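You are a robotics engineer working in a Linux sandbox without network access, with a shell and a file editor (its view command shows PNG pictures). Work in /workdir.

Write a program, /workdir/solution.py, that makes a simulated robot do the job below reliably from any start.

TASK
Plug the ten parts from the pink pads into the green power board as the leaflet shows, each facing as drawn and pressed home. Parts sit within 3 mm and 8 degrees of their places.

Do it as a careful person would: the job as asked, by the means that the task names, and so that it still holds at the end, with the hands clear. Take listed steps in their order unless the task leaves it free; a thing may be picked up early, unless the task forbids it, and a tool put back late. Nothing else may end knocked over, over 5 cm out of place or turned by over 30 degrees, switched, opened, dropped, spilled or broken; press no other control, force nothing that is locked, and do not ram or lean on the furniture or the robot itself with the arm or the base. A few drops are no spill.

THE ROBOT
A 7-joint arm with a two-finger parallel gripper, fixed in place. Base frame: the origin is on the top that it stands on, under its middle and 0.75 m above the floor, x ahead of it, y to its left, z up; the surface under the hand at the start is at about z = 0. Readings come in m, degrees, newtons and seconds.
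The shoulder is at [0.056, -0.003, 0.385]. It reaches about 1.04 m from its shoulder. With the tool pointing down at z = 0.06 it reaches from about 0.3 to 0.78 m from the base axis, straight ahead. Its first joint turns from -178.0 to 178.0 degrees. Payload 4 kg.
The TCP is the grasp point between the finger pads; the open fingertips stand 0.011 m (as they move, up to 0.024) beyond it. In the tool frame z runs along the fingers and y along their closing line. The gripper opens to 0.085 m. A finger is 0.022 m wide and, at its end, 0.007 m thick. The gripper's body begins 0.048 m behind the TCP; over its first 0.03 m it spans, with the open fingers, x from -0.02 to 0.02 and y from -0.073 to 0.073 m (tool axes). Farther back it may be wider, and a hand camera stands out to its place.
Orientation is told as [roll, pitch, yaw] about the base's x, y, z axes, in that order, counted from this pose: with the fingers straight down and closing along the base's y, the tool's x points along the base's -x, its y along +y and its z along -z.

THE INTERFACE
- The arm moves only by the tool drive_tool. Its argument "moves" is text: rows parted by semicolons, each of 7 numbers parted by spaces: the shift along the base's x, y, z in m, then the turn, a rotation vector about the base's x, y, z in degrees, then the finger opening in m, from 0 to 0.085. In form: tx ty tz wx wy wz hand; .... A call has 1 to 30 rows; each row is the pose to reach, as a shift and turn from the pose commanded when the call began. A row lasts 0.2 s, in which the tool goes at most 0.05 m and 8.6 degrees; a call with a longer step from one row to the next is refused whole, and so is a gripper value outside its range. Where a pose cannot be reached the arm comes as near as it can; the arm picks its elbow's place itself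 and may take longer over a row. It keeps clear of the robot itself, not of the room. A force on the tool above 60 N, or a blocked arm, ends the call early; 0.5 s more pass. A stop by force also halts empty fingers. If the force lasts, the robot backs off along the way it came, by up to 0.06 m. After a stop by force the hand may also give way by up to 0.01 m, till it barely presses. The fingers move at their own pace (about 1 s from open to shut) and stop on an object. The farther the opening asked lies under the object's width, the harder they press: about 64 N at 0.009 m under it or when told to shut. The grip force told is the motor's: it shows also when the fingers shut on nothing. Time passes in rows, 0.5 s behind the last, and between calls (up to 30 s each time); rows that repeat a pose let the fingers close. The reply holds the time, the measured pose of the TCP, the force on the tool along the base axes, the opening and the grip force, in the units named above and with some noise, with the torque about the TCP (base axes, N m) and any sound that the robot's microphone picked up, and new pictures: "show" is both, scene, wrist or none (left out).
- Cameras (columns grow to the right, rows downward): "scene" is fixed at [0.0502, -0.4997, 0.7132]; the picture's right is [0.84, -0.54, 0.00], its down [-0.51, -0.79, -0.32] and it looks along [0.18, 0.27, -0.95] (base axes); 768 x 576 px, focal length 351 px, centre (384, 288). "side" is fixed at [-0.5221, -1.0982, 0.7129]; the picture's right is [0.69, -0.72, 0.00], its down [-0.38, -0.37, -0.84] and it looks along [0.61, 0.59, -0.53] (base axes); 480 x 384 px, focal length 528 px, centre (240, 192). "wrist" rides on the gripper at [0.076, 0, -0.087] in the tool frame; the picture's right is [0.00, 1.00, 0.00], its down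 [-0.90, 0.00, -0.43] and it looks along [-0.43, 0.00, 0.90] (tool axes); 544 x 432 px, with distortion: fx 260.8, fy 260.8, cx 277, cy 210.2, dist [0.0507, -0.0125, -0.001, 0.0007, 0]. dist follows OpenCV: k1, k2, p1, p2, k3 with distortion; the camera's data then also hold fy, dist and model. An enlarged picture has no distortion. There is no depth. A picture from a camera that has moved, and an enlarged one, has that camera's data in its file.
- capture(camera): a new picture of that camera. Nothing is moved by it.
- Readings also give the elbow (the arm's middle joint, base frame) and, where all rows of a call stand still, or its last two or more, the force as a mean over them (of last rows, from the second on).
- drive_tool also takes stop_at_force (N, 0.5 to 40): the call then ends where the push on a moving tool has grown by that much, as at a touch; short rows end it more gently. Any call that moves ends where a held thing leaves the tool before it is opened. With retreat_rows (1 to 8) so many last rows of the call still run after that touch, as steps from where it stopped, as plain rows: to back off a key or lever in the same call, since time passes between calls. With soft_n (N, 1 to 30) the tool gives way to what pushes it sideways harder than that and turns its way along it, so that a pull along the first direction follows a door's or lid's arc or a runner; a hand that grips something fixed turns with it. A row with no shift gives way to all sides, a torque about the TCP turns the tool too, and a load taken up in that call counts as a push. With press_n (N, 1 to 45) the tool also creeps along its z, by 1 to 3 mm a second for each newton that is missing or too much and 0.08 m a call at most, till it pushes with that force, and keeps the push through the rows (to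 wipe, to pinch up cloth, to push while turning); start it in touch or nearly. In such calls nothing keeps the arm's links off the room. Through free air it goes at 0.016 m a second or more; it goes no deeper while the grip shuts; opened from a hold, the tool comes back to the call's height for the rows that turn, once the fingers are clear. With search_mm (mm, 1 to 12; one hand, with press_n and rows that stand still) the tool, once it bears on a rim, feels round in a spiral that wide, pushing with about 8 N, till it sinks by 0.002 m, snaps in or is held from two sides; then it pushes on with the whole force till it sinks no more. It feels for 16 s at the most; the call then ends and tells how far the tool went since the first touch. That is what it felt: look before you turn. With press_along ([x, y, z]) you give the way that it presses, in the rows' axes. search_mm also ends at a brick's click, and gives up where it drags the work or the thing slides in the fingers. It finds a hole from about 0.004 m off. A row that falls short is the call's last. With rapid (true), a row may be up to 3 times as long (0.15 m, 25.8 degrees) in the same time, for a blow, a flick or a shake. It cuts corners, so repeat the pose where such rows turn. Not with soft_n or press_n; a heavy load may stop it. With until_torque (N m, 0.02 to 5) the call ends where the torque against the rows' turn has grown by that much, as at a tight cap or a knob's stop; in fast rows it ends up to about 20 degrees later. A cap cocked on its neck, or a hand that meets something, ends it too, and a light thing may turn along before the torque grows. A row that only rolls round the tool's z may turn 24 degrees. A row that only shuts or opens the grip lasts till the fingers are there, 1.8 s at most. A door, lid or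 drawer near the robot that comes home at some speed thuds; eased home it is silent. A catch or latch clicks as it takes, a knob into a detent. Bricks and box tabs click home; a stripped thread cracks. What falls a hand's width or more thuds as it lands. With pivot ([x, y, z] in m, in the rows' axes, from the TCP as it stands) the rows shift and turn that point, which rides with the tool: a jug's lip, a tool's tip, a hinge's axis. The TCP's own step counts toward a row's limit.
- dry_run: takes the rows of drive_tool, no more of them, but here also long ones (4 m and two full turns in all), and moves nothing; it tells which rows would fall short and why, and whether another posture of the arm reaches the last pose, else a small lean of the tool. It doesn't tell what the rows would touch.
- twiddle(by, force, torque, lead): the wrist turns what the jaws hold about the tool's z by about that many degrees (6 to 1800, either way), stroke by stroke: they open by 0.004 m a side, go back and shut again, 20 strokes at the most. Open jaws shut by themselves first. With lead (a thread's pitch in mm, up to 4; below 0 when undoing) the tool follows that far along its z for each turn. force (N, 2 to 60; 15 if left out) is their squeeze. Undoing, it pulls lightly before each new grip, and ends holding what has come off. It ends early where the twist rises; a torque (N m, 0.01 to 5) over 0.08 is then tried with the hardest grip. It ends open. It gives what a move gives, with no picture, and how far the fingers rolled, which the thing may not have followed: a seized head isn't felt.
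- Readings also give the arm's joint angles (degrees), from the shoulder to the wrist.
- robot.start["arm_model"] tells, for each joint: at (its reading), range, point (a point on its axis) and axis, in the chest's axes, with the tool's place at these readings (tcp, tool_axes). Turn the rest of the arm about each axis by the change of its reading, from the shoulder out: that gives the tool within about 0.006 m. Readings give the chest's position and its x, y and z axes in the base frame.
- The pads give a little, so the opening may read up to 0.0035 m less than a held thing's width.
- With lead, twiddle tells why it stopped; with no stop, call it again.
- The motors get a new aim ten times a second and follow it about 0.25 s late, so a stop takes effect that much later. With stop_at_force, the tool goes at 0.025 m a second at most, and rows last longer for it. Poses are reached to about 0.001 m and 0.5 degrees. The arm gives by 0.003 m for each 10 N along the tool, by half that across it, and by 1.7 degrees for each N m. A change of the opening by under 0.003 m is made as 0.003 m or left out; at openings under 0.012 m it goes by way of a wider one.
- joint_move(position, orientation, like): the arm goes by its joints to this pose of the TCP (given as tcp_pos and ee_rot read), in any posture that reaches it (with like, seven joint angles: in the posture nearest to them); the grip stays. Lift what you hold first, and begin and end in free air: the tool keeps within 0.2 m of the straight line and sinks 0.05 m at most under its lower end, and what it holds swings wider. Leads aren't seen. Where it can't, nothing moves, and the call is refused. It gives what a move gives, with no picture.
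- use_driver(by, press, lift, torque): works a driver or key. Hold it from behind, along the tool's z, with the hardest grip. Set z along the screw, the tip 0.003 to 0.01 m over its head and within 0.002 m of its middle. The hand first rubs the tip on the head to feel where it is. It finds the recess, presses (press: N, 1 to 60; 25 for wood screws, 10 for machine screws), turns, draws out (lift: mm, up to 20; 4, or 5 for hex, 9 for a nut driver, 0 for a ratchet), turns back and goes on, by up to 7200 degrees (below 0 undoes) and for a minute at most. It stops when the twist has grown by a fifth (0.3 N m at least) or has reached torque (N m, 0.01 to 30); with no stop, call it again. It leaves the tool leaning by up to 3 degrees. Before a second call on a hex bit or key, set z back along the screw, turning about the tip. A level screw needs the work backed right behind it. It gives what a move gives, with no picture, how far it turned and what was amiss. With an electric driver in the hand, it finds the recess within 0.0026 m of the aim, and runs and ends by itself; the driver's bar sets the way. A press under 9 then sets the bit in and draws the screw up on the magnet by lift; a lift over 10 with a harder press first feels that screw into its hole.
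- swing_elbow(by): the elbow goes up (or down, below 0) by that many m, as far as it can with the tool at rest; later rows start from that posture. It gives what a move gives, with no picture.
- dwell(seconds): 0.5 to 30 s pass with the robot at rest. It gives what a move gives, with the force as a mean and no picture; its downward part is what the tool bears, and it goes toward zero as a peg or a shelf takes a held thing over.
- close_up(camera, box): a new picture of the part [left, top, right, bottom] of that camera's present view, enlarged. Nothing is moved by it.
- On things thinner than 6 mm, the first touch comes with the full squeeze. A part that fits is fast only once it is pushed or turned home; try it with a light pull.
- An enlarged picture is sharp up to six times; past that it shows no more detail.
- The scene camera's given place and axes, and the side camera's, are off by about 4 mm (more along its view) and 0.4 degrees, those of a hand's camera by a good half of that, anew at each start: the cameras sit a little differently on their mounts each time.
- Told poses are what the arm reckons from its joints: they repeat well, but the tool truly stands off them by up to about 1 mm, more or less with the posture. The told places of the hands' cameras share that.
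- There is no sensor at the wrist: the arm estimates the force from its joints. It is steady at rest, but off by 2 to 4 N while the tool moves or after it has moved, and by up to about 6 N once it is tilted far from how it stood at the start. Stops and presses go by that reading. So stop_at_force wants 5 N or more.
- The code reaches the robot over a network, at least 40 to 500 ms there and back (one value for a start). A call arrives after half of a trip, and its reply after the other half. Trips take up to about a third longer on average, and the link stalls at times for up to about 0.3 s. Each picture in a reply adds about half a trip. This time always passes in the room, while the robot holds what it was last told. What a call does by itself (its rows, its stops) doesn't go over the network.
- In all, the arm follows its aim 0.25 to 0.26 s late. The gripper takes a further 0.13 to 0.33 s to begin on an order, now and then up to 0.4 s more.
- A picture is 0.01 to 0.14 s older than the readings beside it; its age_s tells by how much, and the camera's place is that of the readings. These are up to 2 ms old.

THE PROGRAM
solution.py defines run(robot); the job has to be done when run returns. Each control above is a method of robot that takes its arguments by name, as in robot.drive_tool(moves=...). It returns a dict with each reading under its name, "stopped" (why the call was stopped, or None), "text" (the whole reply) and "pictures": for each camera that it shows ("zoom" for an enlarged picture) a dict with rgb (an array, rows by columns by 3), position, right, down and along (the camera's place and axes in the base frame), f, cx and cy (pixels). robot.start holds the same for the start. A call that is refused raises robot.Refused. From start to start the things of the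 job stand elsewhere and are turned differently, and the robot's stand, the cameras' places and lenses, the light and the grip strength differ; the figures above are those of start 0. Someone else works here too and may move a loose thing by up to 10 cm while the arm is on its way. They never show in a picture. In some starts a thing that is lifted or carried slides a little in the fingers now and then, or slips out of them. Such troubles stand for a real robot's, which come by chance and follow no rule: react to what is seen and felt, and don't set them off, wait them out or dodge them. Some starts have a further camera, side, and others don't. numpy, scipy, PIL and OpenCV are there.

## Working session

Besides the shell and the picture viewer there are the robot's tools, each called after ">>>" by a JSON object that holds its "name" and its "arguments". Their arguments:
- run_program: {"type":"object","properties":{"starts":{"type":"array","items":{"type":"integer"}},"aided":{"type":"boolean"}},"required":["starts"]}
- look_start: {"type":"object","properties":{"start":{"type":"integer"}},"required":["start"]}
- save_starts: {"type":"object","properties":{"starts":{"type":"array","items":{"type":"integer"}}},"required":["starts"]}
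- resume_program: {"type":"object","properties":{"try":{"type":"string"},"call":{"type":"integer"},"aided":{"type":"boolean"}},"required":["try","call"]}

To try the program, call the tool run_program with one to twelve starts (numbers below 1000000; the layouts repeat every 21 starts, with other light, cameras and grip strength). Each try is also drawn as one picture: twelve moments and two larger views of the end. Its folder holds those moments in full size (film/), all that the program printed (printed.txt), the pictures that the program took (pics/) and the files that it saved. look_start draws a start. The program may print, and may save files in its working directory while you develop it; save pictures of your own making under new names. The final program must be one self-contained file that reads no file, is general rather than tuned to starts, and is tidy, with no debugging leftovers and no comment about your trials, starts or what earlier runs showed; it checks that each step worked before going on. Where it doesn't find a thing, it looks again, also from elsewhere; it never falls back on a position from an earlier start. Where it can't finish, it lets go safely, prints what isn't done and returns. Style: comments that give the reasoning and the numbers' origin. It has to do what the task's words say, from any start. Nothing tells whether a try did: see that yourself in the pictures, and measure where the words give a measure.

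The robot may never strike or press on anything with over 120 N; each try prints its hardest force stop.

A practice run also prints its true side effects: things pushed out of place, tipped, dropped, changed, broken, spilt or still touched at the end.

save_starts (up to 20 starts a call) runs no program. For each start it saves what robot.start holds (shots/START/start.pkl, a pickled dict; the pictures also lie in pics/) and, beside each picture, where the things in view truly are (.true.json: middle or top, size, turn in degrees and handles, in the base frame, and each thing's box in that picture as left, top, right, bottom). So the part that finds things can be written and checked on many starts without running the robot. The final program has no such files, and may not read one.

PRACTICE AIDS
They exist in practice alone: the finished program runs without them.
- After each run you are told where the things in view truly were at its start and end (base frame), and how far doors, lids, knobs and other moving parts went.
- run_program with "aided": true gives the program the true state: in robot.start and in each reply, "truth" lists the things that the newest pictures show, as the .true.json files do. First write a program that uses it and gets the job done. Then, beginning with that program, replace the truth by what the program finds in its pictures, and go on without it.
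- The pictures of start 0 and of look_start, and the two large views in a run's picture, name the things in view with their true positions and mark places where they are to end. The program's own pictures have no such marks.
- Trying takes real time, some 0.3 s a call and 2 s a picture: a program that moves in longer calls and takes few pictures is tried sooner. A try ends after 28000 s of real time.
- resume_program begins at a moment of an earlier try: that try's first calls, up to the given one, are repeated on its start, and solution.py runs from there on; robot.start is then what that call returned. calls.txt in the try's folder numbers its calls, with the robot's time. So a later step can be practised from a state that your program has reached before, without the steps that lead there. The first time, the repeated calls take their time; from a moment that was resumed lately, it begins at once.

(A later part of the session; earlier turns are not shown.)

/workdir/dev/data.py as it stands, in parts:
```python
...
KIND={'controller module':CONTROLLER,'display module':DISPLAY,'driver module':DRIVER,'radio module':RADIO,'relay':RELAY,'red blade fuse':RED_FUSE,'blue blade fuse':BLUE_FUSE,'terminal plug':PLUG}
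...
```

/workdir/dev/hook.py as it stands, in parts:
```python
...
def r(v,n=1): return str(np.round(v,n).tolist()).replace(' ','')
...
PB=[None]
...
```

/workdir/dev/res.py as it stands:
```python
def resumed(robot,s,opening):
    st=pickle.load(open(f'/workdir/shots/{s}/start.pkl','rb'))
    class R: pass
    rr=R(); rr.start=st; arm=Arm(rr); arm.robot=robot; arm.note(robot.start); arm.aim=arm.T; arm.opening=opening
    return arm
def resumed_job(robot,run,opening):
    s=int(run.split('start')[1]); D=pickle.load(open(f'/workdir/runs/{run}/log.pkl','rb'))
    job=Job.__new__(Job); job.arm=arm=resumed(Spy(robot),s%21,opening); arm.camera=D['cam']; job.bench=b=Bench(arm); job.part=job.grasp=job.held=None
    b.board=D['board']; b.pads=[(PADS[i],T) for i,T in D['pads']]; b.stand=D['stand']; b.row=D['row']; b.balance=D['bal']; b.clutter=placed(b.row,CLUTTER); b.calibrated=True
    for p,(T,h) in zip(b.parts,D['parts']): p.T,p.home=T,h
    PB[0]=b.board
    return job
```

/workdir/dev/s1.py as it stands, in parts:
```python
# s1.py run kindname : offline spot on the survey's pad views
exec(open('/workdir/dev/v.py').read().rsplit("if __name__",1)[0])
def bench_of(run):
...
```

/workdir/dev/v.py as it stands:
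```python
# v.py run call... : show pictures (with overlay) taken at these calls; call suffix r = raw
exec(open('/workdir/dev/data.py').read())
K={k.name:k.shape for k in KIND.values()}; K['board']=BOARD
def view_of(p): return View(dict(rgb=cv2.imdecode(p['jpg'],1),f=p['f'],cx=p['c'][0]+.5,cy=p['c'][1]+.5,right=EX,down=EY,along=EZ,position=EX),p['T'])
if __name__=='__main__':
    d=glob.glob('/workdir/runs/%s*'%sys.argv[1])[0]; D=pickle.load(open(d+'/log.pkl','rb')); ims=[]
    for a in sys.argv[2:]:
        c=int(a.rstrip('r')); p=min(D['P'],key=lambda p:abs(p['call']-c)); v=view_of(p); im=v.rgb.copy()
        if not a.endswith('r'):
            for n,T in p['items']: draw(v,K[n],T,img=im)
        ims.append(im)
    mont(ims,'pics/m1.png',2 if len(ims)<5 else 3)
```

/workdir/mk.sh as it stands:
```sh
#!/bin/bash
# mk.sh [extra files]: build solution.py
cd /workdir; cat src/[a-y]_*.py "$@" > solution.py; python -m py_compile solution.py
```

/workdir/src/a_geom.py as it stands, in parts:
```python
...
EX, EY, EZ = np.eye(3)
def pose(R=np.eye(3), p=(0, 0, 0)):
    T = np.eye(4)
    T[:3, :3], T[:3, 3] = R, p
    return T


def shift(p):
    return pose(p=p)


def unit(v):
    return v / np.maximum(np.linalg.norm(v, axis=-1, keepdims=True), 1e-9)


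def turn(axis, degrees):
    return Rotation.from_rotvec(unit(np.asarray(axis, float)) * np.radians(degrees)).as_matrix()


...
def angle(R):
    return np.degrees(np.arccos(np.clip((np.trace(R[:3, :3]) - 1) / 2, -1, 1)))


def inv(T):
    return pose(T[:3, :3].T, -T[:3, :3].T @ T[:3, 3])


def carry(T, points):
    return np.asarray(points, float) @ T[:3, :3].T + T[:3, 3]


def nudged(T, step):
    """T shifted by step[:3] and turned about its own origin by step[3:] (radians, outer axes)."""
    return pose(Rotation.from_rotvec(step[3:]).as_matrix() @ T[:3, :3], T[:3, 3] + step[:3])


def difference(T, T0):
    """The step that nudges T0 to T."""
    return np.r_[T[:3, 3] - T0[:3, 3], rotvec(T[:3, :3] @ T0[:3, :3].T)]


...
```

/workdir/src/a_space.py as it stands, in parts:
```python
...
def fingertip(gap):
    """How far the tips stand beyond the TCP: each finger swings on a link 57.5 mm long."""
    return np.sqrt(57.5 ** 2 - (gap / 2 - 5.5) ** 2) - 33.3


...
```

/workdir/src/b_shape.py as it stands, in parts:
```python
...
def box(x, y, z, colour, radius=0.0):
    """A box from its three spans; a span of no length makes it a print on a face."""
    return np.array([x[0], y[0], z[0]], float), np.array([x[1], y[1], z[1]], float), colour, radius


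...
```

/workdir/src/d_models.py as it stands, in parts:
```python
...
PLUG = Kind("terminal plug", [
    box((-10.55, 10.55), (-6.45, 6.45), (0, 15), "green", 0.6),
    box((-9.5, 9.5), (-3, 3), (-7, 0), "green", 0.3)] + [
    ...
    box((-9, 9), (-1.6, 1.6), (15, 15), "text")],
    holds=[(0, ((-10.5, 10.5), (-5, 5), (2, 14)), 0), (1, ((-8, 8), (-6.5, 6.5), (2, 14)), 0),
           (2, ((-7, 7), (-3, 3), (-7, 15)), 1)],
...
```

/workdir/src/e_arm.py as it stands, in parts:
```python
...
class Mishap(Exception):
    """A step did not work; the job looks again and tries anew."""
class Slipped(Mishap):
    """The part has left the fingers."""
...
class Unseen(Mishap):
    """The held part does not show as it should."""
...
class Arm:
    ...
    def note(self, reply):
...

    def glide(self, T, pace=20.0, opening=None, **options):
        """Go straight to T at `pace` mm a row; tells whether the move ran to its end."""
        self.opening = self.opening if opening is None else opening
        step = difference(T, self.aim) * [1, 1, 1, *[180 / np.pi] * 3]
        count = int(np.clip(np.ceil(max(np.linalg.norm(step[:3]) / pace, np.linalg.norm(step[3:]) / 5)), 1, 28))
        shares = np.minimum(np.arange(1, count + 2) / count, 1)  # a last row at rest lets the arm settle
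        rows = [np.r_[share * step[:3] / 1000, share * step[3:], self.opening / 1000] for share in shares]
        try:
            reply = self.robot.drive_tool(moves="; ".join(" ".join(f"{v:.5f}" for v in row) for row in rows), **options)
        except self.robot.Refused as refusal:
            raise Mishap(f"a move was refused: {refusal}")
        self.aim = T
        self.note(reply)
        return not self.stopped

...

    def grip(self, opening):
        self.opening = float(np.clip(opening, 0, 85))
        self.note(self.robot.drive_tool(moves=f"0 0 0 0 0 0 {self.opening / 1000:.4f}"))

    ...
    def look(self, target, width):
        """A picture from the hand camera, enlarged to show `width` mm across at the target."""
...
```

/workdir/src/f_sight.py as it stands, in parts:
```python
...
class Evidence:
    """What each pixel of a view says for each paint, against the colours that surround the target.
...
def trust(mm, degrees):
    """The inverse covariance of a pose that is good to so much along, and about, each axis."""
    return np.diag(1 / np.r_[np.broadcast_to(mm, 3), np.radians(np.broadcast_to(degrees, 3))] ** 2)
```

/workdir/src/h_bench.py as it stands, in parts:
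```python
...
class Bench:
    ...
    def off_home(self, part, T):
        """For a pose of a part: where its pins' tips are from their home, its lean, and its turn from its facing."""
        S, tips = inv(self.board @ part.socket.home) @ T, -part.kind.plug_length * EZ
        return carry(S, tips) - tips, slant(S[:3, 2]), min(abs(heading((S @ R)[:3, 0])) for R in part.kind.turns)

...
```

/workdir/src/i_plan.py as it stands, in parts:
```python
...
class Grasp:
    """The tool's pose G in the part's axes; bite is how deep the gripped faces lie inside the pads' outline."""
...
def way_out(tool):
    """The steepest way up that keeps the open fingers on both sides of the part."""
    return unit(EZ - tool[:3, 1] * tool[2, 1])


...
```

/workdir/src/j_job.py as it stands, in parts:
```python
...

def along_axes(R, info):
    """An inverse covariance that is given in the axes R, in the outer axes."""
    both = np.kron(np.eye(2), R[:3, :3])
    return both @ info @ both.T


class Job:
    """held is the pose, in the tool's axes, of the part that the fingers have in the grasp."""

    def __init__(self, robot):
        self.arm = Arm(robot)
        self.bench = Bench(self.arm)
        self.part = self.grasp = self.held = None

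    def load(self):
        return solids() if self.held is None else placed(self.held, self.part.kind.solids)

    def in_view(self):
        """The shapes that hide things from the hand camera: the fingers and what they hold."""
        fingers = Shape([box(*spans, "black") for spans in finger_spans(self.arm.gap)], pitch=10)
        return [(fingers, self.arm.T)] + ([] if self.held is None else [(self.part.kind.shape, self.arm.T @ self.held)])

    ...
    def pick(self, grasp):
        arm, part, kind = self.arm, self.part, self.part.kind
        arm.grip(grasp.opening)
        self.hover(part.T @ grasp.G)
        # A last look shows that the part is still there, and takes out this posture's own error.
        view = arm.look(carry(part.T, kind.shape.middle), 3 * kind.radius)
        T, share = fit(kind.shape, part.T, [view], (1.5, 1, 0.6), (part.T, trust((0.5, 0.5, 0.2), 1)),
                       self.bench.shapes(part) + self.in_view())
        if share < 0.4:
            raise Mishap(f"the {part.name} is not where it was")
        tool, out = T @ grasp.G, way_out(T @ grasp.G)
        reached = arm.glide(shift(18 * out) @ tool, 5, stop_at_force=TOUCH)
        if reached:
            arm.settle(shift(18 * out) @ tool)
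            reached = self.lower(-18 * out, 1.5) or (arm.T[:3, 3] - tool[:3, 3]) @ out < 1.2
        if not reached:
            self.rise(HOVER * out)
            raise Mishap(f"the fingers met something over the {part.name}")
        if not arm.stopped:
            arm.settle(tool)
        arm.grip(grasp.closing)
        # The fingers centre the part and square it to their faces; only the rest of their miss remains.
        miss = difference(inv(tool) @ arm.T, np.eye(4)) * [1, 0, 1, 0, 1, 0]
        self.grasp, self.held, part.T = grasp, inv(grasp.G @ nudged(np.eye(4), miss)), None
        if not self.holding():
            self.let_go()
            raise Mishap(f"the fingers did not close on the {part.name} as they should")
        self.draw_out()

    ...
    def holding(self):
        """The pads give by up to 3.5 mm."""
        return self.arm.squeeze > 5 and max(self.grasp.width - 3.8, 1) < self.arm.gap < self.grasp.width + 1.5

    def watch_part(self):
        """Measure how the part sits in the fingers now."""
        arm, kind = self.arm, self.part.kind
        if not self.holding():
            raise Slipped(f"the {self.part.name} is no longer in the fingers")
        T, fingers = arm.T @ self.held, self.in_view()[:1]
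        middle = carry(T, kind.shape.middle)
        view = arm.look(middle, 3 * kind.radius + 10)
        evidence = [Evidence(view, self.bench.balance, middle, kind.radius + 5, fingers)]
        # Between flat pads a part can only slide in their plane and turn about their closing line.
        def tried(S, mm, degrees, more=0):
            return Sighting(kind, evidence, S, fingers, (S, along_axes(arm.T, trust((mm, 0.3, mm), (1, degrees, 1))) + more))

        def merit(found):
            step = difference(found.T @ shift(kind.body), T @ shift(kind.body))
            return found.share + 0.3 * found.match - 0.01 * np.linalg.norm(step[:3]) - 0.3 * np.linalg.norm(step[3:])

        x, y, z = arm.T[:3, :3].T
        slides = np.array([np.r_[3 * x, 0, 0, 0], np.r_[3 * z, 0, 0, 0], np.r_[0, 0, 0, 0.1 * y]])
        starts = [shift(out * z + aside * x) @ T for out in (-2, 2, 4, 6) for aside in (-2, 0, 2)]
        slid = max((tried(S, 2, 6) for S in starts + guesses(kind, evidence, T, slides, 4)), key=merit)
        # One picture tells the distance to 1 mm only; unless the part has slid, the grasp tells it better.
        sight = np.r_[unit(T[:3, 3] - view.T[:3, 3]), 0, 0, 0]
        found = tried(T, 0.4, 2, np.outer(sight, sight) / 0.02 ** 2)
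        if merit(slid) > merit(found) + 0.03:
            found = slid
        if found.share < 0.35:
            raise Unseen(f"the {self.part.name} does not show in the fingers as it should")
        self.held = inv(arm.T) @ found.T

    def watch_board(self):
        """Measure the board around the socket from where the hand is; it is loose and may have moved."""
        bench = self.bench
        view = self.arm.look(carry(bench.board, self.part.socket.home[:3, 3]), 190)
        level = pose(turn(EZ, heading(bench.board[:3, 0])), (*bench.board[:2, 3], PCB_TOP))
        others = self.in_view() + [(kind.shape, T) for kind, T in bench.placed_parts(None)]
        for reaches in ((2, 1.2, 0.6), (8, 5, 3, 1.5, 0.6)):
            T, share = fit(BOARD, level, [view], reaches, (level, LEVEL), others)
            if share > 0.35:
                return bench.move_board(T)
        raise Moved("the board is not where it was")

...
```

View /workdir/pics/m1.png

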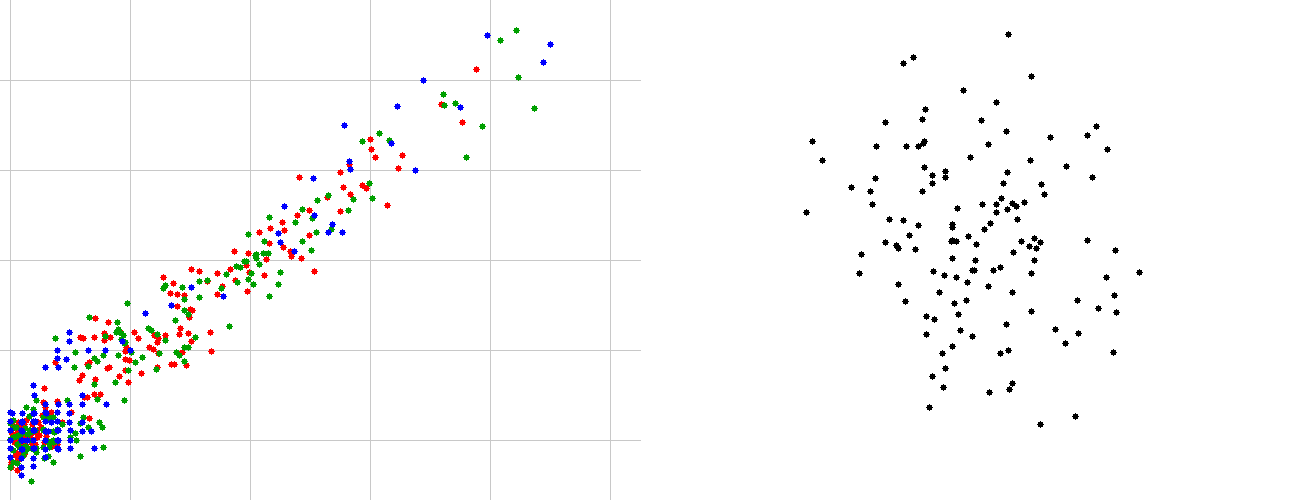

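```bash
cd /workdir && cat >> dev/res.py <<'E'
def held_job(robot,run,call,index,opening):
    job=resumed_job(robot,run,opening); b=job.bench; D=pickle.load(open(f'/workdir/runs/{run}/log.pkl','rb'))
    p=job.part=b.parts[index]
    for q in b.parts[index:]: q.home=False; q.T=None
    v=[v for v in D['P'] if v['tag']=='held' and v['call']<=call][-1]; job.held=inv(v['tool'])@v['items'][0][1]; job.grasp=Grasp(v['G'],opening+9,5)
    b.board=PB[0]=[v for v in D['P'] if v['tag']=='board' and v['call']<=call][-1]['items'][0][1]
    return job
E
cat > dev/ex11.py <<'E'
def align(arm,T,point,within=.25,tries=14):
    aim=T; errs=[]
    for n in range(tries):
        if n: arm.glide(shift(turn(EZ,137*n)@(2.5*EX))@aim)
        arm.glide(aim); e=carry(T,point)-carry(arm.T,point)
        if np.linalg.norm(e[:2])<within: break
        errs.append(carry(aim,point)-carry(arm.T,point)); aim=shift(np.sum(errs,0)/(len(errs)+1)*[1,1,0])@T
    return n
def wiggle(arm,rad,down=0):
    rows=[np.r_[rad*np.cos(a),rad*np.sin(a),-down*k/8,0,0,0,arm.opening]/1000 for k,a in enumerate(np.arange(8)*np.pi/4)]+[np.r_[0,0,-down,0,0,0,arm.opening]/1000]*2
    arm.note(arm.robot.drive_tool(moves='; '.join(' '.join('%.5f'%v for v in w) for w in rows))); arm.aim=shift(-down*EZ)@arm.aim
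def run(robot):
    job=held_job(robot,'030_start2',CALL,INDEX,OPEN); arm=job.arm; b=job.bench; p=job.part; L=p.kind.plug_length
    facing=min(p.kind.turns,key=lambda S:angle(inv(b.board@p.socket.home@S)@arm.T@job.held))
    def tool(h): return shift(h*EZ)@b.board@p.socket.home@facing@inv(job.held)
    def at(): t=b.off_home(p,arm.T@job.held)[0]; return '(%.1f,%.1f)%.1f@%.0f'%(*t,2.5*(arm.T[2,3]-arm.aim[2,3]))
    for off in OFFS:
        B=b.board; job.watch_board(); job.watch_part(); moved=carry(b.board@p.socket.home,np.zeros(3))-carry(B@p.socket.home,np.zeros(3))
        n=align(arm,shift(b.board[:3,:3]@np.r_[off,0])@tool(L+1.5),carry(job.held,-L*EZ)); s=[r(moved[:2]),'|',off,n,at()]
        arm.glide(shift(-7*EZ)@arm.aim,2.4); s.append(at())
        wiggle(arm,RAD); s.append('W'+at())
        arm.glide(shift(-2.4*EZ)@arm.aim,2.4); s.append(at())
        print(*s,'SNAP'*arm.snapped)
        if arm.snapped: return
        arm.glide(shift((tool(L+9)[2,3]-arm.aim[2,3])*EZ)@arm.aim,3)
E
cat > dev/par.py <<'E'
CALL,INDEX,OPEN,RAD=118,1,25.0,1.5
OFFS=[(0,0),(.5,0),(-.5,0),(1,0),(-1,0),(0,.5),(0,-.5),(0,1),(0,-1),(.8,.8),(1.5,0),(0,0)]
E
./mk.sh dev/hook.py dev/res.py dev/ex11.py dev/par.py
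```

```text
(no output)
```

>>> {"name": "resume_program", "arguments": {"try": "030_start2", "call": 118}}

```text
start 2: the program ran to its end; ended at 315 s after 112 calls; force stops 0; side effects: pb display is still touched; picture: runs/033_start2/film.png
truly, at the start (base frame, m): power board middle [0.042, -0.427, 0.016], turned -92.0 degrees; controller module middle [0.097, -0.186, 0.018], turned -92.0 degrees; display module middle [0.09, -0.26, 0.018], turned -2.0 degrees; driver module middle [0.043, -0.175, 0.022], turned -2.0 degrees; driver module middle [0.034, -0.259, 0.022], turned -92.0 degrees; radio module middle [-0.013, -0.215, 0.03], turned -92.0 degrees; relay middle [0.043, -0.567, 0.013], turned 135.0 degrees; relay middle [0.106, -0.689, 0.025], turned -1.0 degrees; red blade fuse middle [0.052, -0.688, 0.02], turned -91.0 degrees; blue blade fuse middle [0.108, -0.579, 0.008], turned -1.0 degrees; terminal plug middle [0.004, -0.733, 0.009], turned 124.0 degrees; relay pad middle [0.057, -0.646, 0.009], turned -91.0 degrees; pin header offcut middle [0.176, -0.361, 0.001], turned -110.0 degrees; module pad middle [0.044, -0.217, 0.011], turned -92.0 degrees; lamp circuit board middle [0.225, -0.42, 0.011], turned -99.0 degrees; pliers middle [0.208, -0.583, 0.008], turned -73.0 degrees
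truly, at the end (base frame, m): power board middle [0.041, -0.427, 0.016], turned -92.0 degrees; controller module middle [0.073, -0.365, 0.032], turned -91.0 degrees; display module middle [0.014, -0.364, 0.048], turned -93.0 degrees; driver module middle [0.043, -0.175, 0.022], turned -2.0 degrees; driver module middle [0.034, -0.259, 0.022], turned -92.0 degrees; radio module middle [-0.014, -0.215, 0.03], turned -92.0 degrees; relay middle [0.043, -0.567, 0.013], turned 135.0 degrees; relay middle [0.106, -0.689, 0.025], turned -1.0 degrees; red blade fuse middle [0.052, -0.688, 0.02], turned -91.0 degrees; blue blade fuse middle [0.108, -0.579, 0.008], turned -1.0 degrees; terminal plug middle [0.004, -0.733, 0.009], turned 124.0 degrees; module pad middle [0.044, -0.217, 0.011], turned -92.0 degrees; solder reel middle [0.215, -0.325, 0.011], turned -90.0 degrees; lamp circuit board middle [0.225, -0.42, 0.011], turned -99.0 degrees; pliers middle [0.208, -0.583, 0.008], turned -73.0 degrees; relay pad middle [0.057, -0.646, 0.009], turned -91.0 degrees
[0.0,0.4] | (0, 0) 2 (-0.2,-0.1)7.3@-1 (0.7,-0.5)4.9@11 W(0.6,-0.6)4.8@11 (0.7,-0.6)4.6@16 
[-0.3,-0.3] | (0.5, 0) 1 (0.7,-0.0)7.6@0 (1.6,-0.3)6.2@14 W(1.7,-0.4)6.2@14 (1.7,-0.3)6.2@20 
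[-0.9,0.2] | (-0.5, 0) 1 (-0.7,0.1)7.3@-1 (-0.5,0.1)4.6@10 W(-0.4,0.1)4.4@10 (-0.2,0.1)4.1@15 
[0.2,-0.0] | (1, 0) 2 (1.0,0.1)7.3@-0 (1.7,-0.3)5.2@12 W(1.7,-0.3)5.1@12 (1.6,-0.3)5.1@18 
[0.1,0.0] | (-1, 0) 1 (-1.2,-0.0)7.1@-1 (-0.4,-0.3)4.9@11 W(-0.4,-0.4)4.8@11 (-0.3,-0.3)4.6@16 
[-0.2,-0.3] | (0, 0.5) 0 (0.0,0.4)7.1@-1 (0.6,-0.8)4.9@11 W(0.6,-0.8)4.8@11 (0.4,-0.7)4.3@15 
[-1.0,0.3] | (0, -0.5) 2 (0.1,-0.6)7.2@-1 (0.8,-0.2)4.4@10 W(0.8,-0.2)4.3@10 (0.8,-0.2)4.2@15 
[0.0,0.0] | (0, 1) 2 (-0.1,1.1)6.8@-2 (0.9,-0.1)4.7@11 W(0.9,-0.1)4.6@10 (0.8,-0.1)4.4@16 
[-0.1,-0.2] | (0, -1) 0 (-0.1,-1.2)7.4@-0 (0.4,0.0)4.2@9 W(0.5,-0.1)4.2@9 (0.6,-0.0)4.1@15 
[-0.0,0.2] | (0.8, 0.8) 3 (1.0,0.9)7.3@-1 (1.3,0.1)5.2@12 W(1.2,0.0)5.1@11 (1.2,0.1)5.1@17 
[0.1,-0.2] | (1.5, 0) 0 (1.6,0.1)7.7@0 (1.7,-0.3)5.4@12 W(1.5,-0.3)5.3@12 (1.5,-0.3)5.2@18 
[-0.1,-0.1] | (0, 0) 0 (-0.2,0.1)7.2@-1 (0.5,-0.2)4.5@10 W(0.7,-0.2)4.4@10 (0.6,-0.2)4.4@16
```

```bash
cd /workdir && cat > dev/ex12.py <<'E'
def run(robot):
    job=held_job(robot,'030_start2',118,1,25.); arm=job.arm; b=job.bench; p=job.part; L=p.kind.plug_length
    def tool(h): return shift(h*EZ)@b.board@p.socket.home@inv(job.held)
    def at(): return np.r_[b.off_home(p,arm.T@job.held)[0],2.5*(arm.T[2,3]-arm.aim[2,3])]
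    def raw(rows,**k):
        arm.note(arm.robot.drive_tool(moves='; '.join('0 0 %.5f 0 0 0 .025'%(z/1000) for z in rows),**k)); arm.aim=shift(rows[-1]*EZ)@arm.aim
    ways=dict(steps=lambda:[raw([-1.1]) for _ in range(4)],fast=lambda:raw([-4.4]),mid=lambda:raw([-2.2,-4.4]),slow=lambda:raw(np.arange(1,17)*-.275),
      creep=lambda:raw([0]*4,press_n=7,press_along=[0,0,-1]),stop=lambda:raw([-1.1,-2.2,-3.3,-4.4],stop_at_force=6),air=lambda:raw([4.4]))
    for name,way in ways.items():
        s=[]
        for k in range(3):
            arm.aim=arm.T if name in('creep','stop') else arm.aim
            arm.glide(shift(2.2*b.board[:3,0])@tool(L+4)); arm.glide(shift(-2.4*EZ)@arm.aim); a=at(); T=arm.T
            way(); c=at(); s.append('%s %.1f@%.0f rot%.2f'%(r(c[:2]-a[:2]),c[2],c[3],angle(inv(T)@arm.T)))
            if name in('creep','stop'): arm.aim=arm.T
            arm.glide(shift((tool(L+4)[2,3]-arm.aim[2,3])*EZ)@arm.aim,3)
        print(name,*s)
    B=b.board; job.watch_board(); print(r(b.board[:3,3]-B[:3,3]))
E
./mk.sh dev/hook.py dev/res.py dev/ex12.py
```

```text
(no output)
```

>>> {"name": "resume_program", "arguments": {"try": "030_start2", "call": 118}}

```text
start 2: the program ran to its end; ended at 289 s after 94 calls; force stops 0; side effects: pb display is still touched; picture: runs/034_start2/film.png
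truly, at the start (base frame, m): power board middle [0.042, -0.427, 0.016], turned -92.0 degrees; controller module middle [0.097, -0.186, 0.018], turned -92.0 degrees; display module middle [0.09, -0.26, 0.018], turned -2.0 degrees; driver module middle [0.043, -0.175, 0.022], turned -2.0 degrees; driver module middle [0.034, -0.259, 0.022], turned -92.0 degrees; radio module middle [-0.013, -0.215, 0.03], turned -92.0 degrees; relay middle [0.043, -0.567, 0.013], turned 135.0 degrees; relay middle [0.106, -0.689, 0.025], turned -1.0 degrees; red blade fuse middle [0.052, -0.688, 0.02], turned -91.0 degrees; blue blade fuse middle [0.108, -0.579, 0.008], turned -1.0 degrees; terminal plug middle [0.004, -0.733, 0.009], turned 124.0 degrees; relay pad middle [0.057, -0.646, 0.009], turned -91.0 degrees; pin header offcut middle [0.176, -0.361, 0.001], turned -110.0 degrees; module pad middle [0.044, -0.217, 0.011], turned -92.0 degrees; lamp circuit board middle [0.225, -0.42, 0.011], turned -99.0 degrees; pliers middle [0.208, -0.583, 0.008], turned -73.0 degrees
truly, at the end (base frame, m): power board middle [0.042, -0.427, 0.016], turned -92.0 degrees; controller module middle [0.074, -0.366, 0.032], turned -92.0 degrees; display module middle [0.017, -0.367, 0.042], turned -93.0 degrees; driver module middle [0.043, -0.175, 0.022], turned -2.0 degrees; driver module middle [0.034, -0.259, 0.022], turned -92.0 degrees; radio module middle [-0.014, -0.215, 0.03], turned -92.0 degrees; relay middle [0.043, -0.567, 0.013], turned 135.0 degrees; relay middle [0.106, -0.689, 0.025], turned -1.0 degrees; red blade fuse middle [0.052, -0.688, 0.02], turned -91.0 degrees; blue blade fuse middle [0.108, -0.579, 0.008], turned -1.0 degrees; terminal plug middle [0.004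, -0.733, 0.009], turned 124.0 degrees; module pad middle [0.044, -0.217, 0.011], turned -92.0 degrees; solder reel middle [0.215, -0.325, 0.011], turned -90.0 degrees; lamp circuit board middle [0.225, -0.42, 0.011], turned -99.0 degrees; pliers middle [0.208, -0.583, 0.008], turned -73.0 degrees; relay pad middle [0.057, -0.646, 0.009], turned -91.0 degrees
steps [0.1,-0.0] 6.3@8 rot0.14 [0.2,-0.0] 6.3@8 rot0.16 [0.0,0.1] 6.3@8 rot0.14
fast [-0.0,-0.4] 6.2@8 rot0.16 [-0.3,-0.1] 6.0@7 rot0.16 [0.4,-0.3] 6.0@7 rot0.13
mid [0.2,-0.4] 6.1@7 rot0.13 [0.5,0.0] 5.9@7 rot0.21 [0.2,0.2] 5.9@7 rot0.13
slow [0.4,-0.2] 5.9@7 rot0.13 [0.6,-0.3] 5.7@6 rot0.13 [0.6,-0.2] 5.8@7 rot0.13
creep [0.2,-0.4] 5.9@-4 rot0.13 [-0.2,0.1] 5.8@-4 rot0.13 [-0.4,0.3] 5.7@-5 rot0.16
stop [-0.4,-0.0] 5.7@11 rot0.00 [0.1,-0.6] 5.6@11 rot0.14 [-0.2,0.1] 5.8@11 rot0.00
air [0.1,-0.1] 11.7@-1 rot0.00 [0.0,-0.0] 11.7@-1 rot0.00 [0.0,-0.4] 11.7@-1 rot0.00
[-0.3,0.2,0.2]
```

```bash
cd /workdir && python - <<'E'
s=open('dev/ex11.py').read()
s=s[:s.index('def run')].replace("    return n\n","    return n,r(carry(inv(arm.T),carry(aim,point))@arm.T[:3,:3].T@arm.B-point@arm.T[:3,:3].T@arm.B)\n")+'''def run(robot):
    job=held_job(robot,'030_start2',CALL,INDEX,OPEN); arm=job.arm; b=job.bench; p=job.part; L=p.kind.plug_length; arm.B=b.board[:3,:2]
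    facing=min(p.kind.turns,key=lambda S:angle(inv(b.board@p.socket.home@S)@arm.T@job.held))
    def tool(h): return shift(h*EZ)@b.board@p.socket.home@facing@inv(job.held)
    def at(): t=b.off_home(p,arm.T@job.held)[0]; return '(%.0f,%.0f)%.1f@%.0f'%(*(10*t[:2]),t[2],2.5*(arm.T[2,3]-arm.aim[2,3]))
    for off in OFFS:
        job.watch_board(); job.watch_part()
        n=align(arm,shift(b.board[:3,:3]@np.r_[off,0])@tool(L+1.5),carry(job.held,-L*EZ)); s=[*n,at()]
        for k in range(7):
            arm.glide(shift(-1.15*(1+(k>4))*EZ)@arm.aim,2.4); s.append(at())
        print(*s,'SNAP'*arm.snapped)
        if arm.snapped: return
        arm.glide(shift((tool(L+9)[2,3]-arm.aim[2,3])*EZ)@arm.aim,3)
'''
open('dev/ex13.py','w').write(s)
E
cat > dev/par.py <<'E'
CALL,INDEX,OPEN=118,1,25.0
OFFS=[(0,0),(.5,0),(-.5,0),(1,0),(-1,0),(-1.5,0),(0,0),(0,0)]
E
./mk.sh dev/hook.py dev/res.py dev/ex13.py dev/par.py
```

```text
(no output)
```

>>> {"name": "resume_program", "arguments": {"try": "030_start2", "call": 118}}

```text
start 2: the program ran to its end; ended at 326 s after 144 calls; force stops 0; side effects: pb display is still touched; picture: runs/035_start2/film.png
truly, at the start (base frame, m): power board middle [0.042, -0.427, 0.016], turned -92.0 degrees; controller module middle [0.097, -0.186, 0.018], turned -92.0 degrees; display module middle [0.09, -0.26, 0.018], turned -2.0 degrees; driver module middle [0.043, -0.175, 0.022], turned -2.0 degrees; driver module middle [0.034, -0.259, 0.022], turned -92.0 degrees; radio module middle [-0.013, -0.215, 0.03], turned -92.0 degrees; relay middle [0.043, -0.567, 0.013], turned 135.0 degrees; relay middle [0.106, -0.689, 0.025], turned -1.0 degrees; red blade fuse middle [0.052, -0.688, 0.02], turned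 -91.0 degrees; blue blade fuse middle [0.108, -0.579, 0.008], turned -1.0 degrees; terminal plug middle [0.004, -0.733, 0.009], turned 124.0 degrees; relay pad middle [0.057, -0.646, 0.009], turned -91.0 degrees; pin header offcut middle [0.176, -0.361, 0.001], turned -110.0 degrees; module pad middle [0.044, -0.217, 0.011], turned -92.0 degrees; lamp circuit board middle [0.225, -0.42, 0.011], turned -99.0 degrees; pliers middle [0.208, -0.583, 0.008], turned -73.0 degrees
truly, at the end (base frame, m): power board middle [0.042, -0.427, 0.016], turned -92.0 degrees; controller module middle [0.075, -0.366, 0.032], turned -92.0 degrees; display module middle [0.016, -0.364, 0.049], turned -94.0 degrees; driver module middle [0.043, -0.175, 0.022], turned -2.0 degrees; driver module middle [0.034, -0.259, 0.022], turned -92.0 degrees; radio module middle [-0.014, -0.215, 0.03], turned -92.0 degrees; relay middle [0.043, -0.567, 0.013], turned 135.0 degrees; relay middle [0.106, -0.689, 0.025], turned -1.0 degrees; red blade fuse middle [0.052, -0.688, 0.02], turned -91.0 degrees; blue blade fuse middle [0.108, -0.579, 0.008], turned -1.0 degrees; terminal plug middle [0.004, -0.733, 0.009], turned 124.0 degrees; module pad middle [0.044, -0.217, 0.011], turned -92.0 degrees; solder reel middle [0.215, -0.325, 0.011], turned -90.0 degrees; lamp circuit board middle [0.225, -0.42, 0.011], turned -99.0 degrees; pliers middle [0.208, -0.583, 0.008], turned -73.0 degrees; relay pad middle [0.057, -0.646, 0.009], turned -91.0 degrees
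5 [0.2,-0.4] (-1,2)7.3@-1 (2,-2)6.7@1 (2,-2)6.3@3 (2,-2)5.9@5 (3,-0)5.3@6 (3,-0)5.2@9 (6,-2)4.7@13 (7,-2)4.3@18 
6 [-0.2,0.5] (7,-0)7.5@0 (4,-1)6.8@1 (4,-1)6.6@4 (7,-0)6.2@5 (10,-0)5.7@7 (9,-2)5.3@9 (10,-2)5.0@14 (9,-2)4.9@19 
1 [-0.1,-0.1] (-6,-1)7.4@-0 (-4,-2)6.7@1 (-4,-2)6.3@3 (-3,-2)5.8@4 (-2,-2)5.6@7 (-1,-2)5.3@9 (-2,-2)4.6@13 (1,-1)4.1@17 
11 [0.1,0.2] (9,-2)7.9@1 (12,-1)7.1@2 (12,-1)6.8@4 (13,0)6.2@5 (13,0)6.1@8 (14,0)5.7@10 (14,-0)5.7@16 (15,-3)5.5@21 
1 [-0.3,0.4] (-8,-2)7.9@1 (-9,2)7.3@2 (-9,-4)6.9@4 (-7,2)6.2@5 (-6,2)5.7@7 (-4,3)5.1@8 (-3,3)5.0@14 (-0,-2)4.3@18 
0 [-0.0,0.2] (-15,-2)8.9@4 (-16,-3)7.8@4 (-13,-4)6.5@3 (-10,-6)5.9@5 (-10,-6)5.8@7 (-10,-6)5.8@10 (-10,-5)5.7@16 (-10,-6)5.6@21 
4 [-0.1,0.7] (1,-2)9.3@5 (1,-3)8.2@5 (1,-2)7.0@5 (2,-1)6.6@6 (2,-4)6.0@8 (3,-4)5.7@10 (5,-1)4.9@14 (8,-1)4.3@18 
0 [0.0,0.2] (-0,-2)9.2@4 (-1,-3)8.2@5 (-0,-2)7.3@5 (-1,-1)6.7@7 (-1,-1)6.5@9 (2,-2)5.9@10 (3,-2)5.2@14 (5,-2)4.8@19
```

```bash
cd /workdir
python - <<'E'
import re
s=open('src/e_arm.py').read()
a=s.index("    def glide("); b=s.index("    def grip(")
s=s[:a]+'''    def glide(self, T, pace=20.0, opening=None, detour=(), **options):
        """Go straight to T at `pace` mm a row, after the shifts of a detour; tells whether the move ran to its end."""
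        self.opening = self.opening if opening is None else opening
        step = difference(T, self.aim) * [1, 1, 1, *[180 / np.pi] * 3]
        count = int(np.clip(np.ceil(max(np.linalg.norm(step[:3]) / pace, np.linalg.norm(step[3:]) / 5)), 1, 27))
        shares = np.minimum(np.arange(1, count + 2) / count, 1)  # a last row at rest lets the arm settle
        steps = [np.r_[aside, 0, 0, 0] for aside in detour] + [share * step for share in shares]
        rows = [np.r_[step[:3] / 1000, step[3:], self.opening / 1000] for step in steps]
        try:
            reply = self.robot.drive_tool(moves="; ".join(" ".join(f"{v:.5f}" for v in row) for row in rows), **options)
        except self.robot.Refused as refusal:
            raise Mishap(f"a move was refused: {refusal}")
        self.aim = T
        self.note(reply)
        return not self.stopped

    def settle(self, T, ways=(EX, EY), point=np.zeros(3)):
        """Go to T in free air, until a point of the tool is within 0.3 mm of its place along these ways.

        The arm makes no step under 1 mm, so it lands anywhere within 0.6 mm of its aim and cannot be
        nudged from there. It can step aside and land anew, though; about one landing in three is good.
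        """
        self.glide(T)
        for count in range(12):
            error = carry(self.T, point) - carry(T, point)
            if np.linalg.norm(error) > 5:
                raise Mishap("the tool fell short of its place")
            if np.linalg.norm(ways @ error) < 0.25 + 0.02 * count and np.linalg.norm(error) < 1:
                return
            # What goes beyond that scatter, or comes again and again, is an error of the aim as kept here.
            self.aim = shift(error - 0.75 * np.clip(error, -0.6, 0.6)) @ self.aim
            self.glide(T, detour=[2.5 * unit(np.array([1, np.tan(2.4 * count)])[:len(ways)] @ ways)])

'''+s[b:]
open('src/e_arm.py','w').write(s)

s=open('src/j_job.py').read()
a=s.index("        # Between flat pads a part can only slide"); b=s.index("        if found.share < 0.35:")
s=s[:a]+'''
        def tried(S, mm, degrees, more=0):
            # Between flat pads a part can only slide in their plane and turn about their closing line.
            return Sighting(kind, evidence, S, fingers, (S, along_axes(arm.T, trust((mm, 0.3, mm), (0.7, degrees, 0.7))) + more))

        def merit(found):
            step = difference(found.T @ shift(kind.body), T @ shift(kind.body))
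            return found.share + 0.5 * found.right / most - 0.01 * np.linalg.norm(step[:3]) - 0.3 * np.linalg.norm(step[3:])

        x, y, z = arm.T[:3, :3].T
        patch = carry(arm.T, (fingertip(arm.gap) - self.grasp.bite / 2) * EZ)
        starts = [shift(out * z + aside * x) @ T for out in (0, -2.5, 2.5, 5) for aside in (0, -2.5, 2.5)]
        starts += [shift(patch) @ pose(turn(y, tipped)) @ shift(-patch) @ T for tipped in (-20, -10, 10, 20)]
        free = [tried(S, 2, 5) for S in starts]
        most = max(max(abs(found.right) for found in free), 1)
        found = max(free, key=merit)
        # One picture tells the distance to 1 mm only; unless the part has slid, the grasp tells it better.
        sight, step = unit(middle - view.T[:3, 3]), carry(found.T, kind.shape.middle) - middle
        if np.linalg.norm(np.cross(step, sight)) < 1 and abs(step @ sight) < 2.5:
            found.T = shift(-(step @ sight) * sight) @ found.T
'''+s[b:]
s=s.replace("def tried(S, mm, degrees, more=0):","def tried(S):").replace("along_axes(arm.T, trust((mm, 0.3, mm), (0.7, degrees, 0.7))) + more))","along_axes(arm.T, trust((2, 0.3, 2), (0.7, 4, 0.7)))))").replace("tried(S, 2, 5)","tried(S)")
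open('src/j_job.py','w').write(s)
s=open('src/d_models.py').read()
s=s.replace("box((-10.55, 10.55), (-6.45, 6.45), (0, 15), \"green\", 0.6)","box((-10.45, 10.45), (-6.45, 6.45), (0, 15), \"green\", 0.6)").replace("holds=[(0, ((-10.5, 10.5), (-5, 5), (2, 14)), 0)","holds=[(0, ((-10.4, 10.4), (-5, 5), (2, 14)), 0)")
open('src/d_models.py','w').write(s)
E
cat > dev/w1.py <<'E'
# w1.py RUN : replay watch_part on the held pictures
exec(open('/workdir/dev/v.py').read().split("if __name__")[0])
KK={k.name:k for k in KIND.values()}
def r(v,n=1): return str(np.round(v,n).tolist()).replace(' ','')
_S=Sighting; ALL=[]
class Sighting(_S):
    def __init__(s,*a,**k): super().__init__(*a,**k); ALL.append(s)
d=glob.glob('/workdir/runs/%s*'%sys.argv[1])[0]; D=pickle.load(open(d+'/log.pkl','rb'))
class O: pass
job=Job.__new__(Job); job.arm=O(); job.bench=O(); job.bench.balance=D['bal']; job.part=O(); job.holding=lambda:True; last=None; t=time.time(); n=0
for p in D['P']:
    if p['tag']!='held': continue
    k=KK[p['items'][0][0]]; old=inv(p['tool'])@p['items'][0][1]; G=p.get('G'); key=(k.name,None if G is None else G.tobytes())
    if key!=last: G0=inv(old) if G is None else G; job.held=inv(G0); print('\n'+k.name[:6],end=' ')
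    last=key; job.part.kind=k; job.part.name=k.name; job.grasp=Grasp(G0,p['gap'],5); job.arm.T=p['tool']; job.arm.gap=p['gap']; job.arm.look=lambda *a:view_of(p); ALL[:]=[]
    try: job.watch_part()
    except Mishap as e: print('UNSEEN',end='')
    tip=-k.plug_length*EZ; e=difference(job.held,inv(G0)); n+=1
    print('%d:%s%.0f°'%(p['call'],r(carry(job.held,tip)-carry(inv(G0),tip))[1:-1],np.degrees(e[4])),end=' ')
    if len(sys.argv)>2: print('<%s>'%r(carry(old,tip)-carry(inv(G0),tip))[1:-1],end=' ')
print('\n',(time.time()-t)/n)
E
python dev/w1.py 030; python dev/w1.py 023 1; python dev/w1.py 021 1
```

```text
contro 63:-0.4,0.0,-0.3-1° 66:0.0,0.1,0.11° 69:-0.4,0.1,-0.3-2° 
displa 111:-0.2,-0.1,-0.1-1° 115:-0.4,-0.0,-0.1-2° 118:-0.2,0.1,-0.1-1° 129:-0.3,0.1,-0.2-1° 132:-0.6,0.1,-0.2-2° 144:-0.6,0.2,-0.2-3° 147:-0.4,0.1,-0.2-2° 159:-0.8,0.0,-0.4-3° 162:-0.8,0.1,-0.4-3° 
driver 204:0.1,-0.3,0.10° 207:0.2,-0.3,0.11° 210:0.1,-0.3,0.00° 
driver 252:-0.5,-0.2,-0.3-1° 258:-0.5,-0.3,-0.3-1° 261:-0.6,-0.3,-0.3-1° 
radio 300:-0.0,-0.4,0.0-0° 306:-3.2,-0.1,4.91° 309:-3.1,-0.1,4.91° 321:-2.2,-0.2,5.23° 324:-2.9,-0.1,4.92° 336:-2.2,-0.1,5.23° 339:-3.0,-0.1,4.91° 351:-3.1,-0.1,4.91° 354:-3.0,-0.1,4.91° 366:-3.0,-0.1,4.91° 369:-3.0,-0.1,4.91° 381:-2.2,-0.1,5.23° 384:-2.2,-0.1,5.23° 396:-2.9,-0.1,4.92° 399:-3.0,-0.1,4.91° 411:-2.9,-0.1,4.92° 414:-2.9,-0.2,4.92° 426:-3.0,-0.1,4.91° 432:-3.0,-0.1,4.91° 
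radio 521:0.1,-0.3,-0.21° 529:0.3,-0.3,-0.31° 532:0.6,-0.3,-0.62° 
relay 575:-1.3,-0.3,-0.9-0° 
relay 604:0.0,-0.1,-0.10° 612:-0.3,-0.1,0.1-1° 615:-3.2,-0.2,4.0-2° 
relay 659:0.5,-0.3,-0.12° 663:0.3,-0.3,-0.11° 666:0.2,-0.4,-0.11° 
blue f 713:-0.2,-0.2,3.53° 
blue f 790:0.1,-0.3,-0.11° 796:0.2,-0.3,-0.22° 799:0.2,-0.3,-0.22° 
red fu 882:0.2,-0.1,0.10° 886:-1.6,-0.1,3.21° 889:-1.6,-0.1,3.12° 901:-1.6,-0.1,3.22° 904:-1.8,-0.1,3.11° 916:-1.6,-0.1,3.22° 919:-1.8,-0.1,3.11° 931:-2.4,-0.1,2.9-1° 934:-2.7,-0.1,2.8-2° 946:-2.3,-0.1,3.0-1° 949:-2.5,-0.1,2.9-1° 
termin 989:0.5,-0.0,0.30° 993:0.6,0.0,0.41° 996:2.7,-0.0,3.610° 1008:2.4,0.0,3.49° 1011:2.5,-0.0,3.410° 
 0.18457671065828693

contro 58:0.1,0.0,0.1-0° <-0.2,0.1,0.4> 61:0.4,0.1,0.32° <-0.2,0.2,1.2> 64:0.0,0.1,0.0-0° <-0.4,0.2,1.0> 
displa 120:0.0,-0.0,0.1-1° <0.0,0.0,0.1> 124:-0.1,-0.0,0.0-1° <-0.1,-0.1,0.1> 127:-0.1,0.0,0.0-1° <-0.1,-0.0,0.1> 
driver 162:0.3,-0.3,0.11° <0.4,-0.3,-0.1> 165:0.2,-0.3,0.10° <0.4,-0.3,-0.1> 168:0.1,-0.3,0.1-0° <0.3,-0.3,-0.1> 
driver 202:-0.1,-0.2,-0.1-0° <-0.3,-0.2,0.2> 208:0.1,-0.3,0.1-1° <-0.1,-0.3,0.3> 211:0.3,-0.3,0.2-0° <0.1,-0.3,0.4> 
 0.231943408648173

driver 24:-0.0,0.0,0.0-0° <0.0,-0.0,0.0> 27:0.0,0.0,-0.00° <0.1,0.0,-0.2> 33:-0.1,0.0,-0.0-1° <0.2,0.0,-0.4> 
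radio 75:0.0,-0.1,-0.00° <-0.0,-0.0,-0.0> 
relay 99:0.0,-0.0,-0.00° <-0.0,0.0,-0.0> 
red fu 125:0.0,-0.2,0.00° <-0.0,-0.0,-0.0> 129:0.4,-0.3,5.10° <4.9,-0.2,9.1> 132:0.5,-0.5,5.11° <-10.0,-0.0,6.5> 
termin 180:0.0,-0.2,-0.0-0° <0.0,-0.0,-0.0> 183:0.1,-0.2,-0.3-2° <0.0,-0.2,-0.1> 211:3.9,-0.0,3.19° <4.4,0.1,14.1> 217:4.7,0.0,7.412° <5.7,0.1,17.9> 221:8.4,0.1,10.132° <6.0,0.1,17.6> 
blue f 255:0.1,-0.0,-0.1-1° <-0.0,-0.0,0.0> 
 0.1664243085043771
```

```bash
cd /workdir && python - <<'E'
s=open('src/j_job.py').read()
a=s.index("    def watch_part("); b=s.index("    def watch_board(")
s=s[:a]+'''    def watch_part(self, pushed=False):
        """Measure how the part sits in the fingers now.

        One picture tells its distance to 1 mm only, so each fit is tied to a way in which the part can have
        got there: it stayed, it slid along the fingers, or a push drove it up or tipped it between the pads.
        """
        arm, kind = self.arm, self.part.kind
        if not self.holding():
            raise Slipped(f"the {self.part.name} is no longer in the fingers")
        T, fingers = arm.T @ self.gripped, self.in_view()[:1]
        middle = carry(T, kind.shape.middle)
        view = arm.look(middle, 3 * kind.radius + 10)
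        evidence = [Evidence(view, self.bench.balance, middle, kind.radius + 5, fingers)]
        _, y, z = arm.T[:3, :3].T
        patch = carry(arm.T, (fingertip(arm.gap) - self.grasp.bite / 2) * EZ)
        slide, lift = np.r_[z, 0, 0, 0], np.r_[way_out(arm.T), 0, 0, 0]
        tip = np.radians(np.r_[np.cross(y, T[:3, 3] - patch), y])
        sight = unit(middle - view.T[:3, 3])
        scatter = np.diag([0.4] * 3 + [np.radians(0.6)] * 3) - 0.35 * np.outer(*[np.r_[sight, 0, 0, 0]] * 2)

        def tried(step, *ways):
            spread, S = np.vstack([scatter, *ways]), nudged(T, step)
            return Sighting(kind, evidence, S, fingers, (S, np.linalg.inv(spread.T @ spread)))

        def merit(found):
            step = difference(found.T @ shift(kind.body), T @ shift(kind.body))
            return found.share + 0.3 * found.match - 0.01 * np.linalg.norm(step[:3]) - 0.3 * np.linalg.norm(step[3:])

        stayed = tried(np.zeros(6), *[lift, 3 * tip] * pushed)
        others = [tried(mm * slide, 1.5 * slide, 3 * tip) for mm in (0, 2.5, 5, 7.5)]
        others += [tried(mm * lift + degrees * tip, 1.5 * lift, 4 * tip)
                   for mm in (0, 2.5, 5) for degrees in (-20, -10, 0, 10, 20) if pushed]
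        found = max(stayed, *others, key=lambda found: merit(found) + 0.05 * (found is stayed))
        if found.share < 0.35:
            raise Unseen(f"the {self.part.name} does not show in the fingers as it should")
        self.held = inv(arm.T) @ found.T
        if pushed or found is not stayed:
            self.gripped = self.held

'''+s[b:]
s=s.replace('''def along_axes(R, info):
    """An inverse covariance that is given in the axes R, in the outer axes."""
    both = np.kron(np.eye(2), R[:3, :3])
    return both @ info @ both.T


''','')
s=s.replace('''    """held is the pose, in the tool's axes, of the part that the fingers have in the grasp."""''','''    """held is the pose, in the tool's axes, of the part in the grasp; gripped is where it last came to sit."""''')
s=s.replace("self.part = self.grasp = self.held = None","self.part = self.grasp = self.held = self.gripped = None")
s=s.replace('''        self.grasp, self.held, part.T = grasp, inv(grasp.G @ nudged(np.eye(4), miss)), None
''','''        self.held = self.gripped = inv(grasp.G @ nudged(np.eye(4), miss))
        self.grasp, part.T = grasp, None
''')
open('src/j_job.py','w').write(s)
s=open('dev/w1.py').read()
s=s.replace("job.held=inv(G0);","job.held=job.gripped=inv(G0);").replace("job.watch_part()","job.watch_part(p['call'] in PUSHED)").replace("class O: pass","class O: pass\nPUSHED=[int(l[1:l.index(']')])+1 for l in open(d+'/log.txt') if 'PUSH' in l]")
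open('dev/w1.py','w').write(s)
E
python dev/w1.py 030; python dev/w1.py 021 1;  python dev/w1.py 017 1
```

```text
contro 63:-0.3,-0.0,-0.2-1° 66:-0.2,-0.0,-0.1-0° 69:-0.3,-0.1,-0.2-1° 
displa 111:-0.0,-0.2,0.0-0° 115:-0.1,0.1,-0.0-0° 118:-0.0,0.0,-0.0-0° 129:-0.3,-0.0,-0.2-1° 132:-0.4,-0.0,-0.2-2° 144:-0.7,0.1,0.1-2° 147:-0.7,0.1,0.1-2° 159:-0.8,-0.1,-0.2-2° 162:-0.9,-0.1,-0.2-3° 
driver 204:0.1,-0.3,0.00° 207:0.1,-0.3,0.10° 210:0.1,-0.2,0.00° 
driver 252:-0.4,-0.2,-0.3-0° 258:-0.4,-0.2,-0.2-0° 261:-0.3,-0.2,-0.2-0° 
radio 300:-0.1,-0.7,-0.0-0° 306:-0.1,0.0,-0.0-0° 309:-0.1,-0.0,-0.0-0° 321:0.7,-0.2,0.31° 324:0.6,-0.2,0.31° 336:0.7,-0.2,0.41° 339:0.2,-0.2,-0.3-0° 351:0.7,-0.2,0.01° 354:0.3,-0.2,-0.2-0° 366:0.0,-0.3,-0.1-0° 369:0.0,-0.2,-0.1-0° 381:-0.0,-0.3,-0.1-0° 384:-0.0,-0.3,-0.1-0° 396:0.1,-0.2,-0.1-0° 399:0.0,-0.3,-0.1-0° 411:0.1,-0.2,-0.1-0° 414:0.1,-0.2,-0.1-0° 426:0.2,-0.2,-0.1-0° 432:0.0,-0.2,-0.1-0° 
radio 521:0.0,-0.3,-0.00° 529:0.0,-0.3,0.0-0° 532:0.0,-0.3,0.1-0° 
relay 575:-1.2,-0.3,-0.9-0° 
relay 604:-0.0,-0.1,-0.00° 612:-0.1,-0.1,-0.0-0° 615:-0.0,-0.2,0.1-1° 
relay 659:-0.1,-0.3,-0.00° 663:0.1,-0.3,-0.01° 666:0.0,-0.3,-0.01° 
blue f 713:-0.3,-0.2,3.62° 
blue f 790:-0.0,-0.3,0.0-0° 796:-0.0,-0.3,-0.00° 799:-0.0,-0.3,-0.00° 
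red fu 882:0.2,-0.1,0.10° 886:0.2,-0.1,0.10° 889:0.2,-0.2,0.10° 901:0.1,-0.1,0.41° 904:-0.1,-0.1,0.30° 916:-0.0,-0.1,0.51° 919:-0.2,-0.1,0.40° 931:-0.9,-0.1,0.4-2° 934:-1.1,-0.1,0.3-3° 946:-0.9,-0.1,0.5-2° 949:-1.0,-0.1,0.5-2° 
termin 989:0.5,-0.0,0.30° 993:0.5,0.1,0.30° 996:0.5,0.1,0.30° 1008:0.4,0.1,0.71° 1011:0.4,0.1,0.71° 
 0.10912758912613142

driver 24:-0.0,0.0,-0.00° <0.0,-0.0,0.0> 27:-0.0,0.0,-0.0-0° <0.1,0.0,-0.2> 33:-0.0,0.0,-0.0-0° <0.2,0.0,-0.4> 
radio 75:0.0,-0.1,0.00° <-0.0,-0.0,-0.0> 
relay 99:-0.0,0.0,0.0-0° <-0.0,0.0,-0.0> 
red fu 125:0.0,-0.2,-0.00° <-0.0,-0.0,-0.0> 129:-0.2,-0.2,5.90° <4.9,-0.2,9.1> 132:-0.1,-0.4,6.0-0° <-10.0,-0.0,6.5> 
termin 180:0.0,-0.2,0.00° <0.0,-0.0,-0.0> 183:0.0,-0.2,0.10° <0.0,-0.2,-0.1> 211:0.2,0.1,6.8-4° <4.4,0.1,14.1> 217:-0.3,0.0,6.6-4° <5.7,0.1,17.9> 221:0.5,-0.4,11.6-2° <6.0,0.1,17.6> 
blue f 255:0.0,-0.0,-0.0-0° <-0.0,-0.0,0.0> 
 0.07156181335449219

contro 51:-0.0,-0.0,-0.00° <-0.0,0.0,0.0> 54:0.0,0.0,0.0-0° <0.1,0.0,-0.1> 60:0.0,-0.0,0.0-0° <0.1,-0.0,-0.1> 68:0.0,-0.0,0.00° <0.2,-0.1,-0.2> 74:0.0,-0.0,0.00° <0.2,-0.1,-0.2> 82:0.0,-0.0,0.00° <0.4,-0.1,-0.4> 90:0.0,-0.0,0.00° <0.5,-0.2,-0.5> 98:-0.0,-0.0,-0.0-0° <0.3,-0.1,-0.4> 
displa 149:0.0,-0.0,0.00° <-0.0,0.0,0.0> 
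 0.08834218978881836
```

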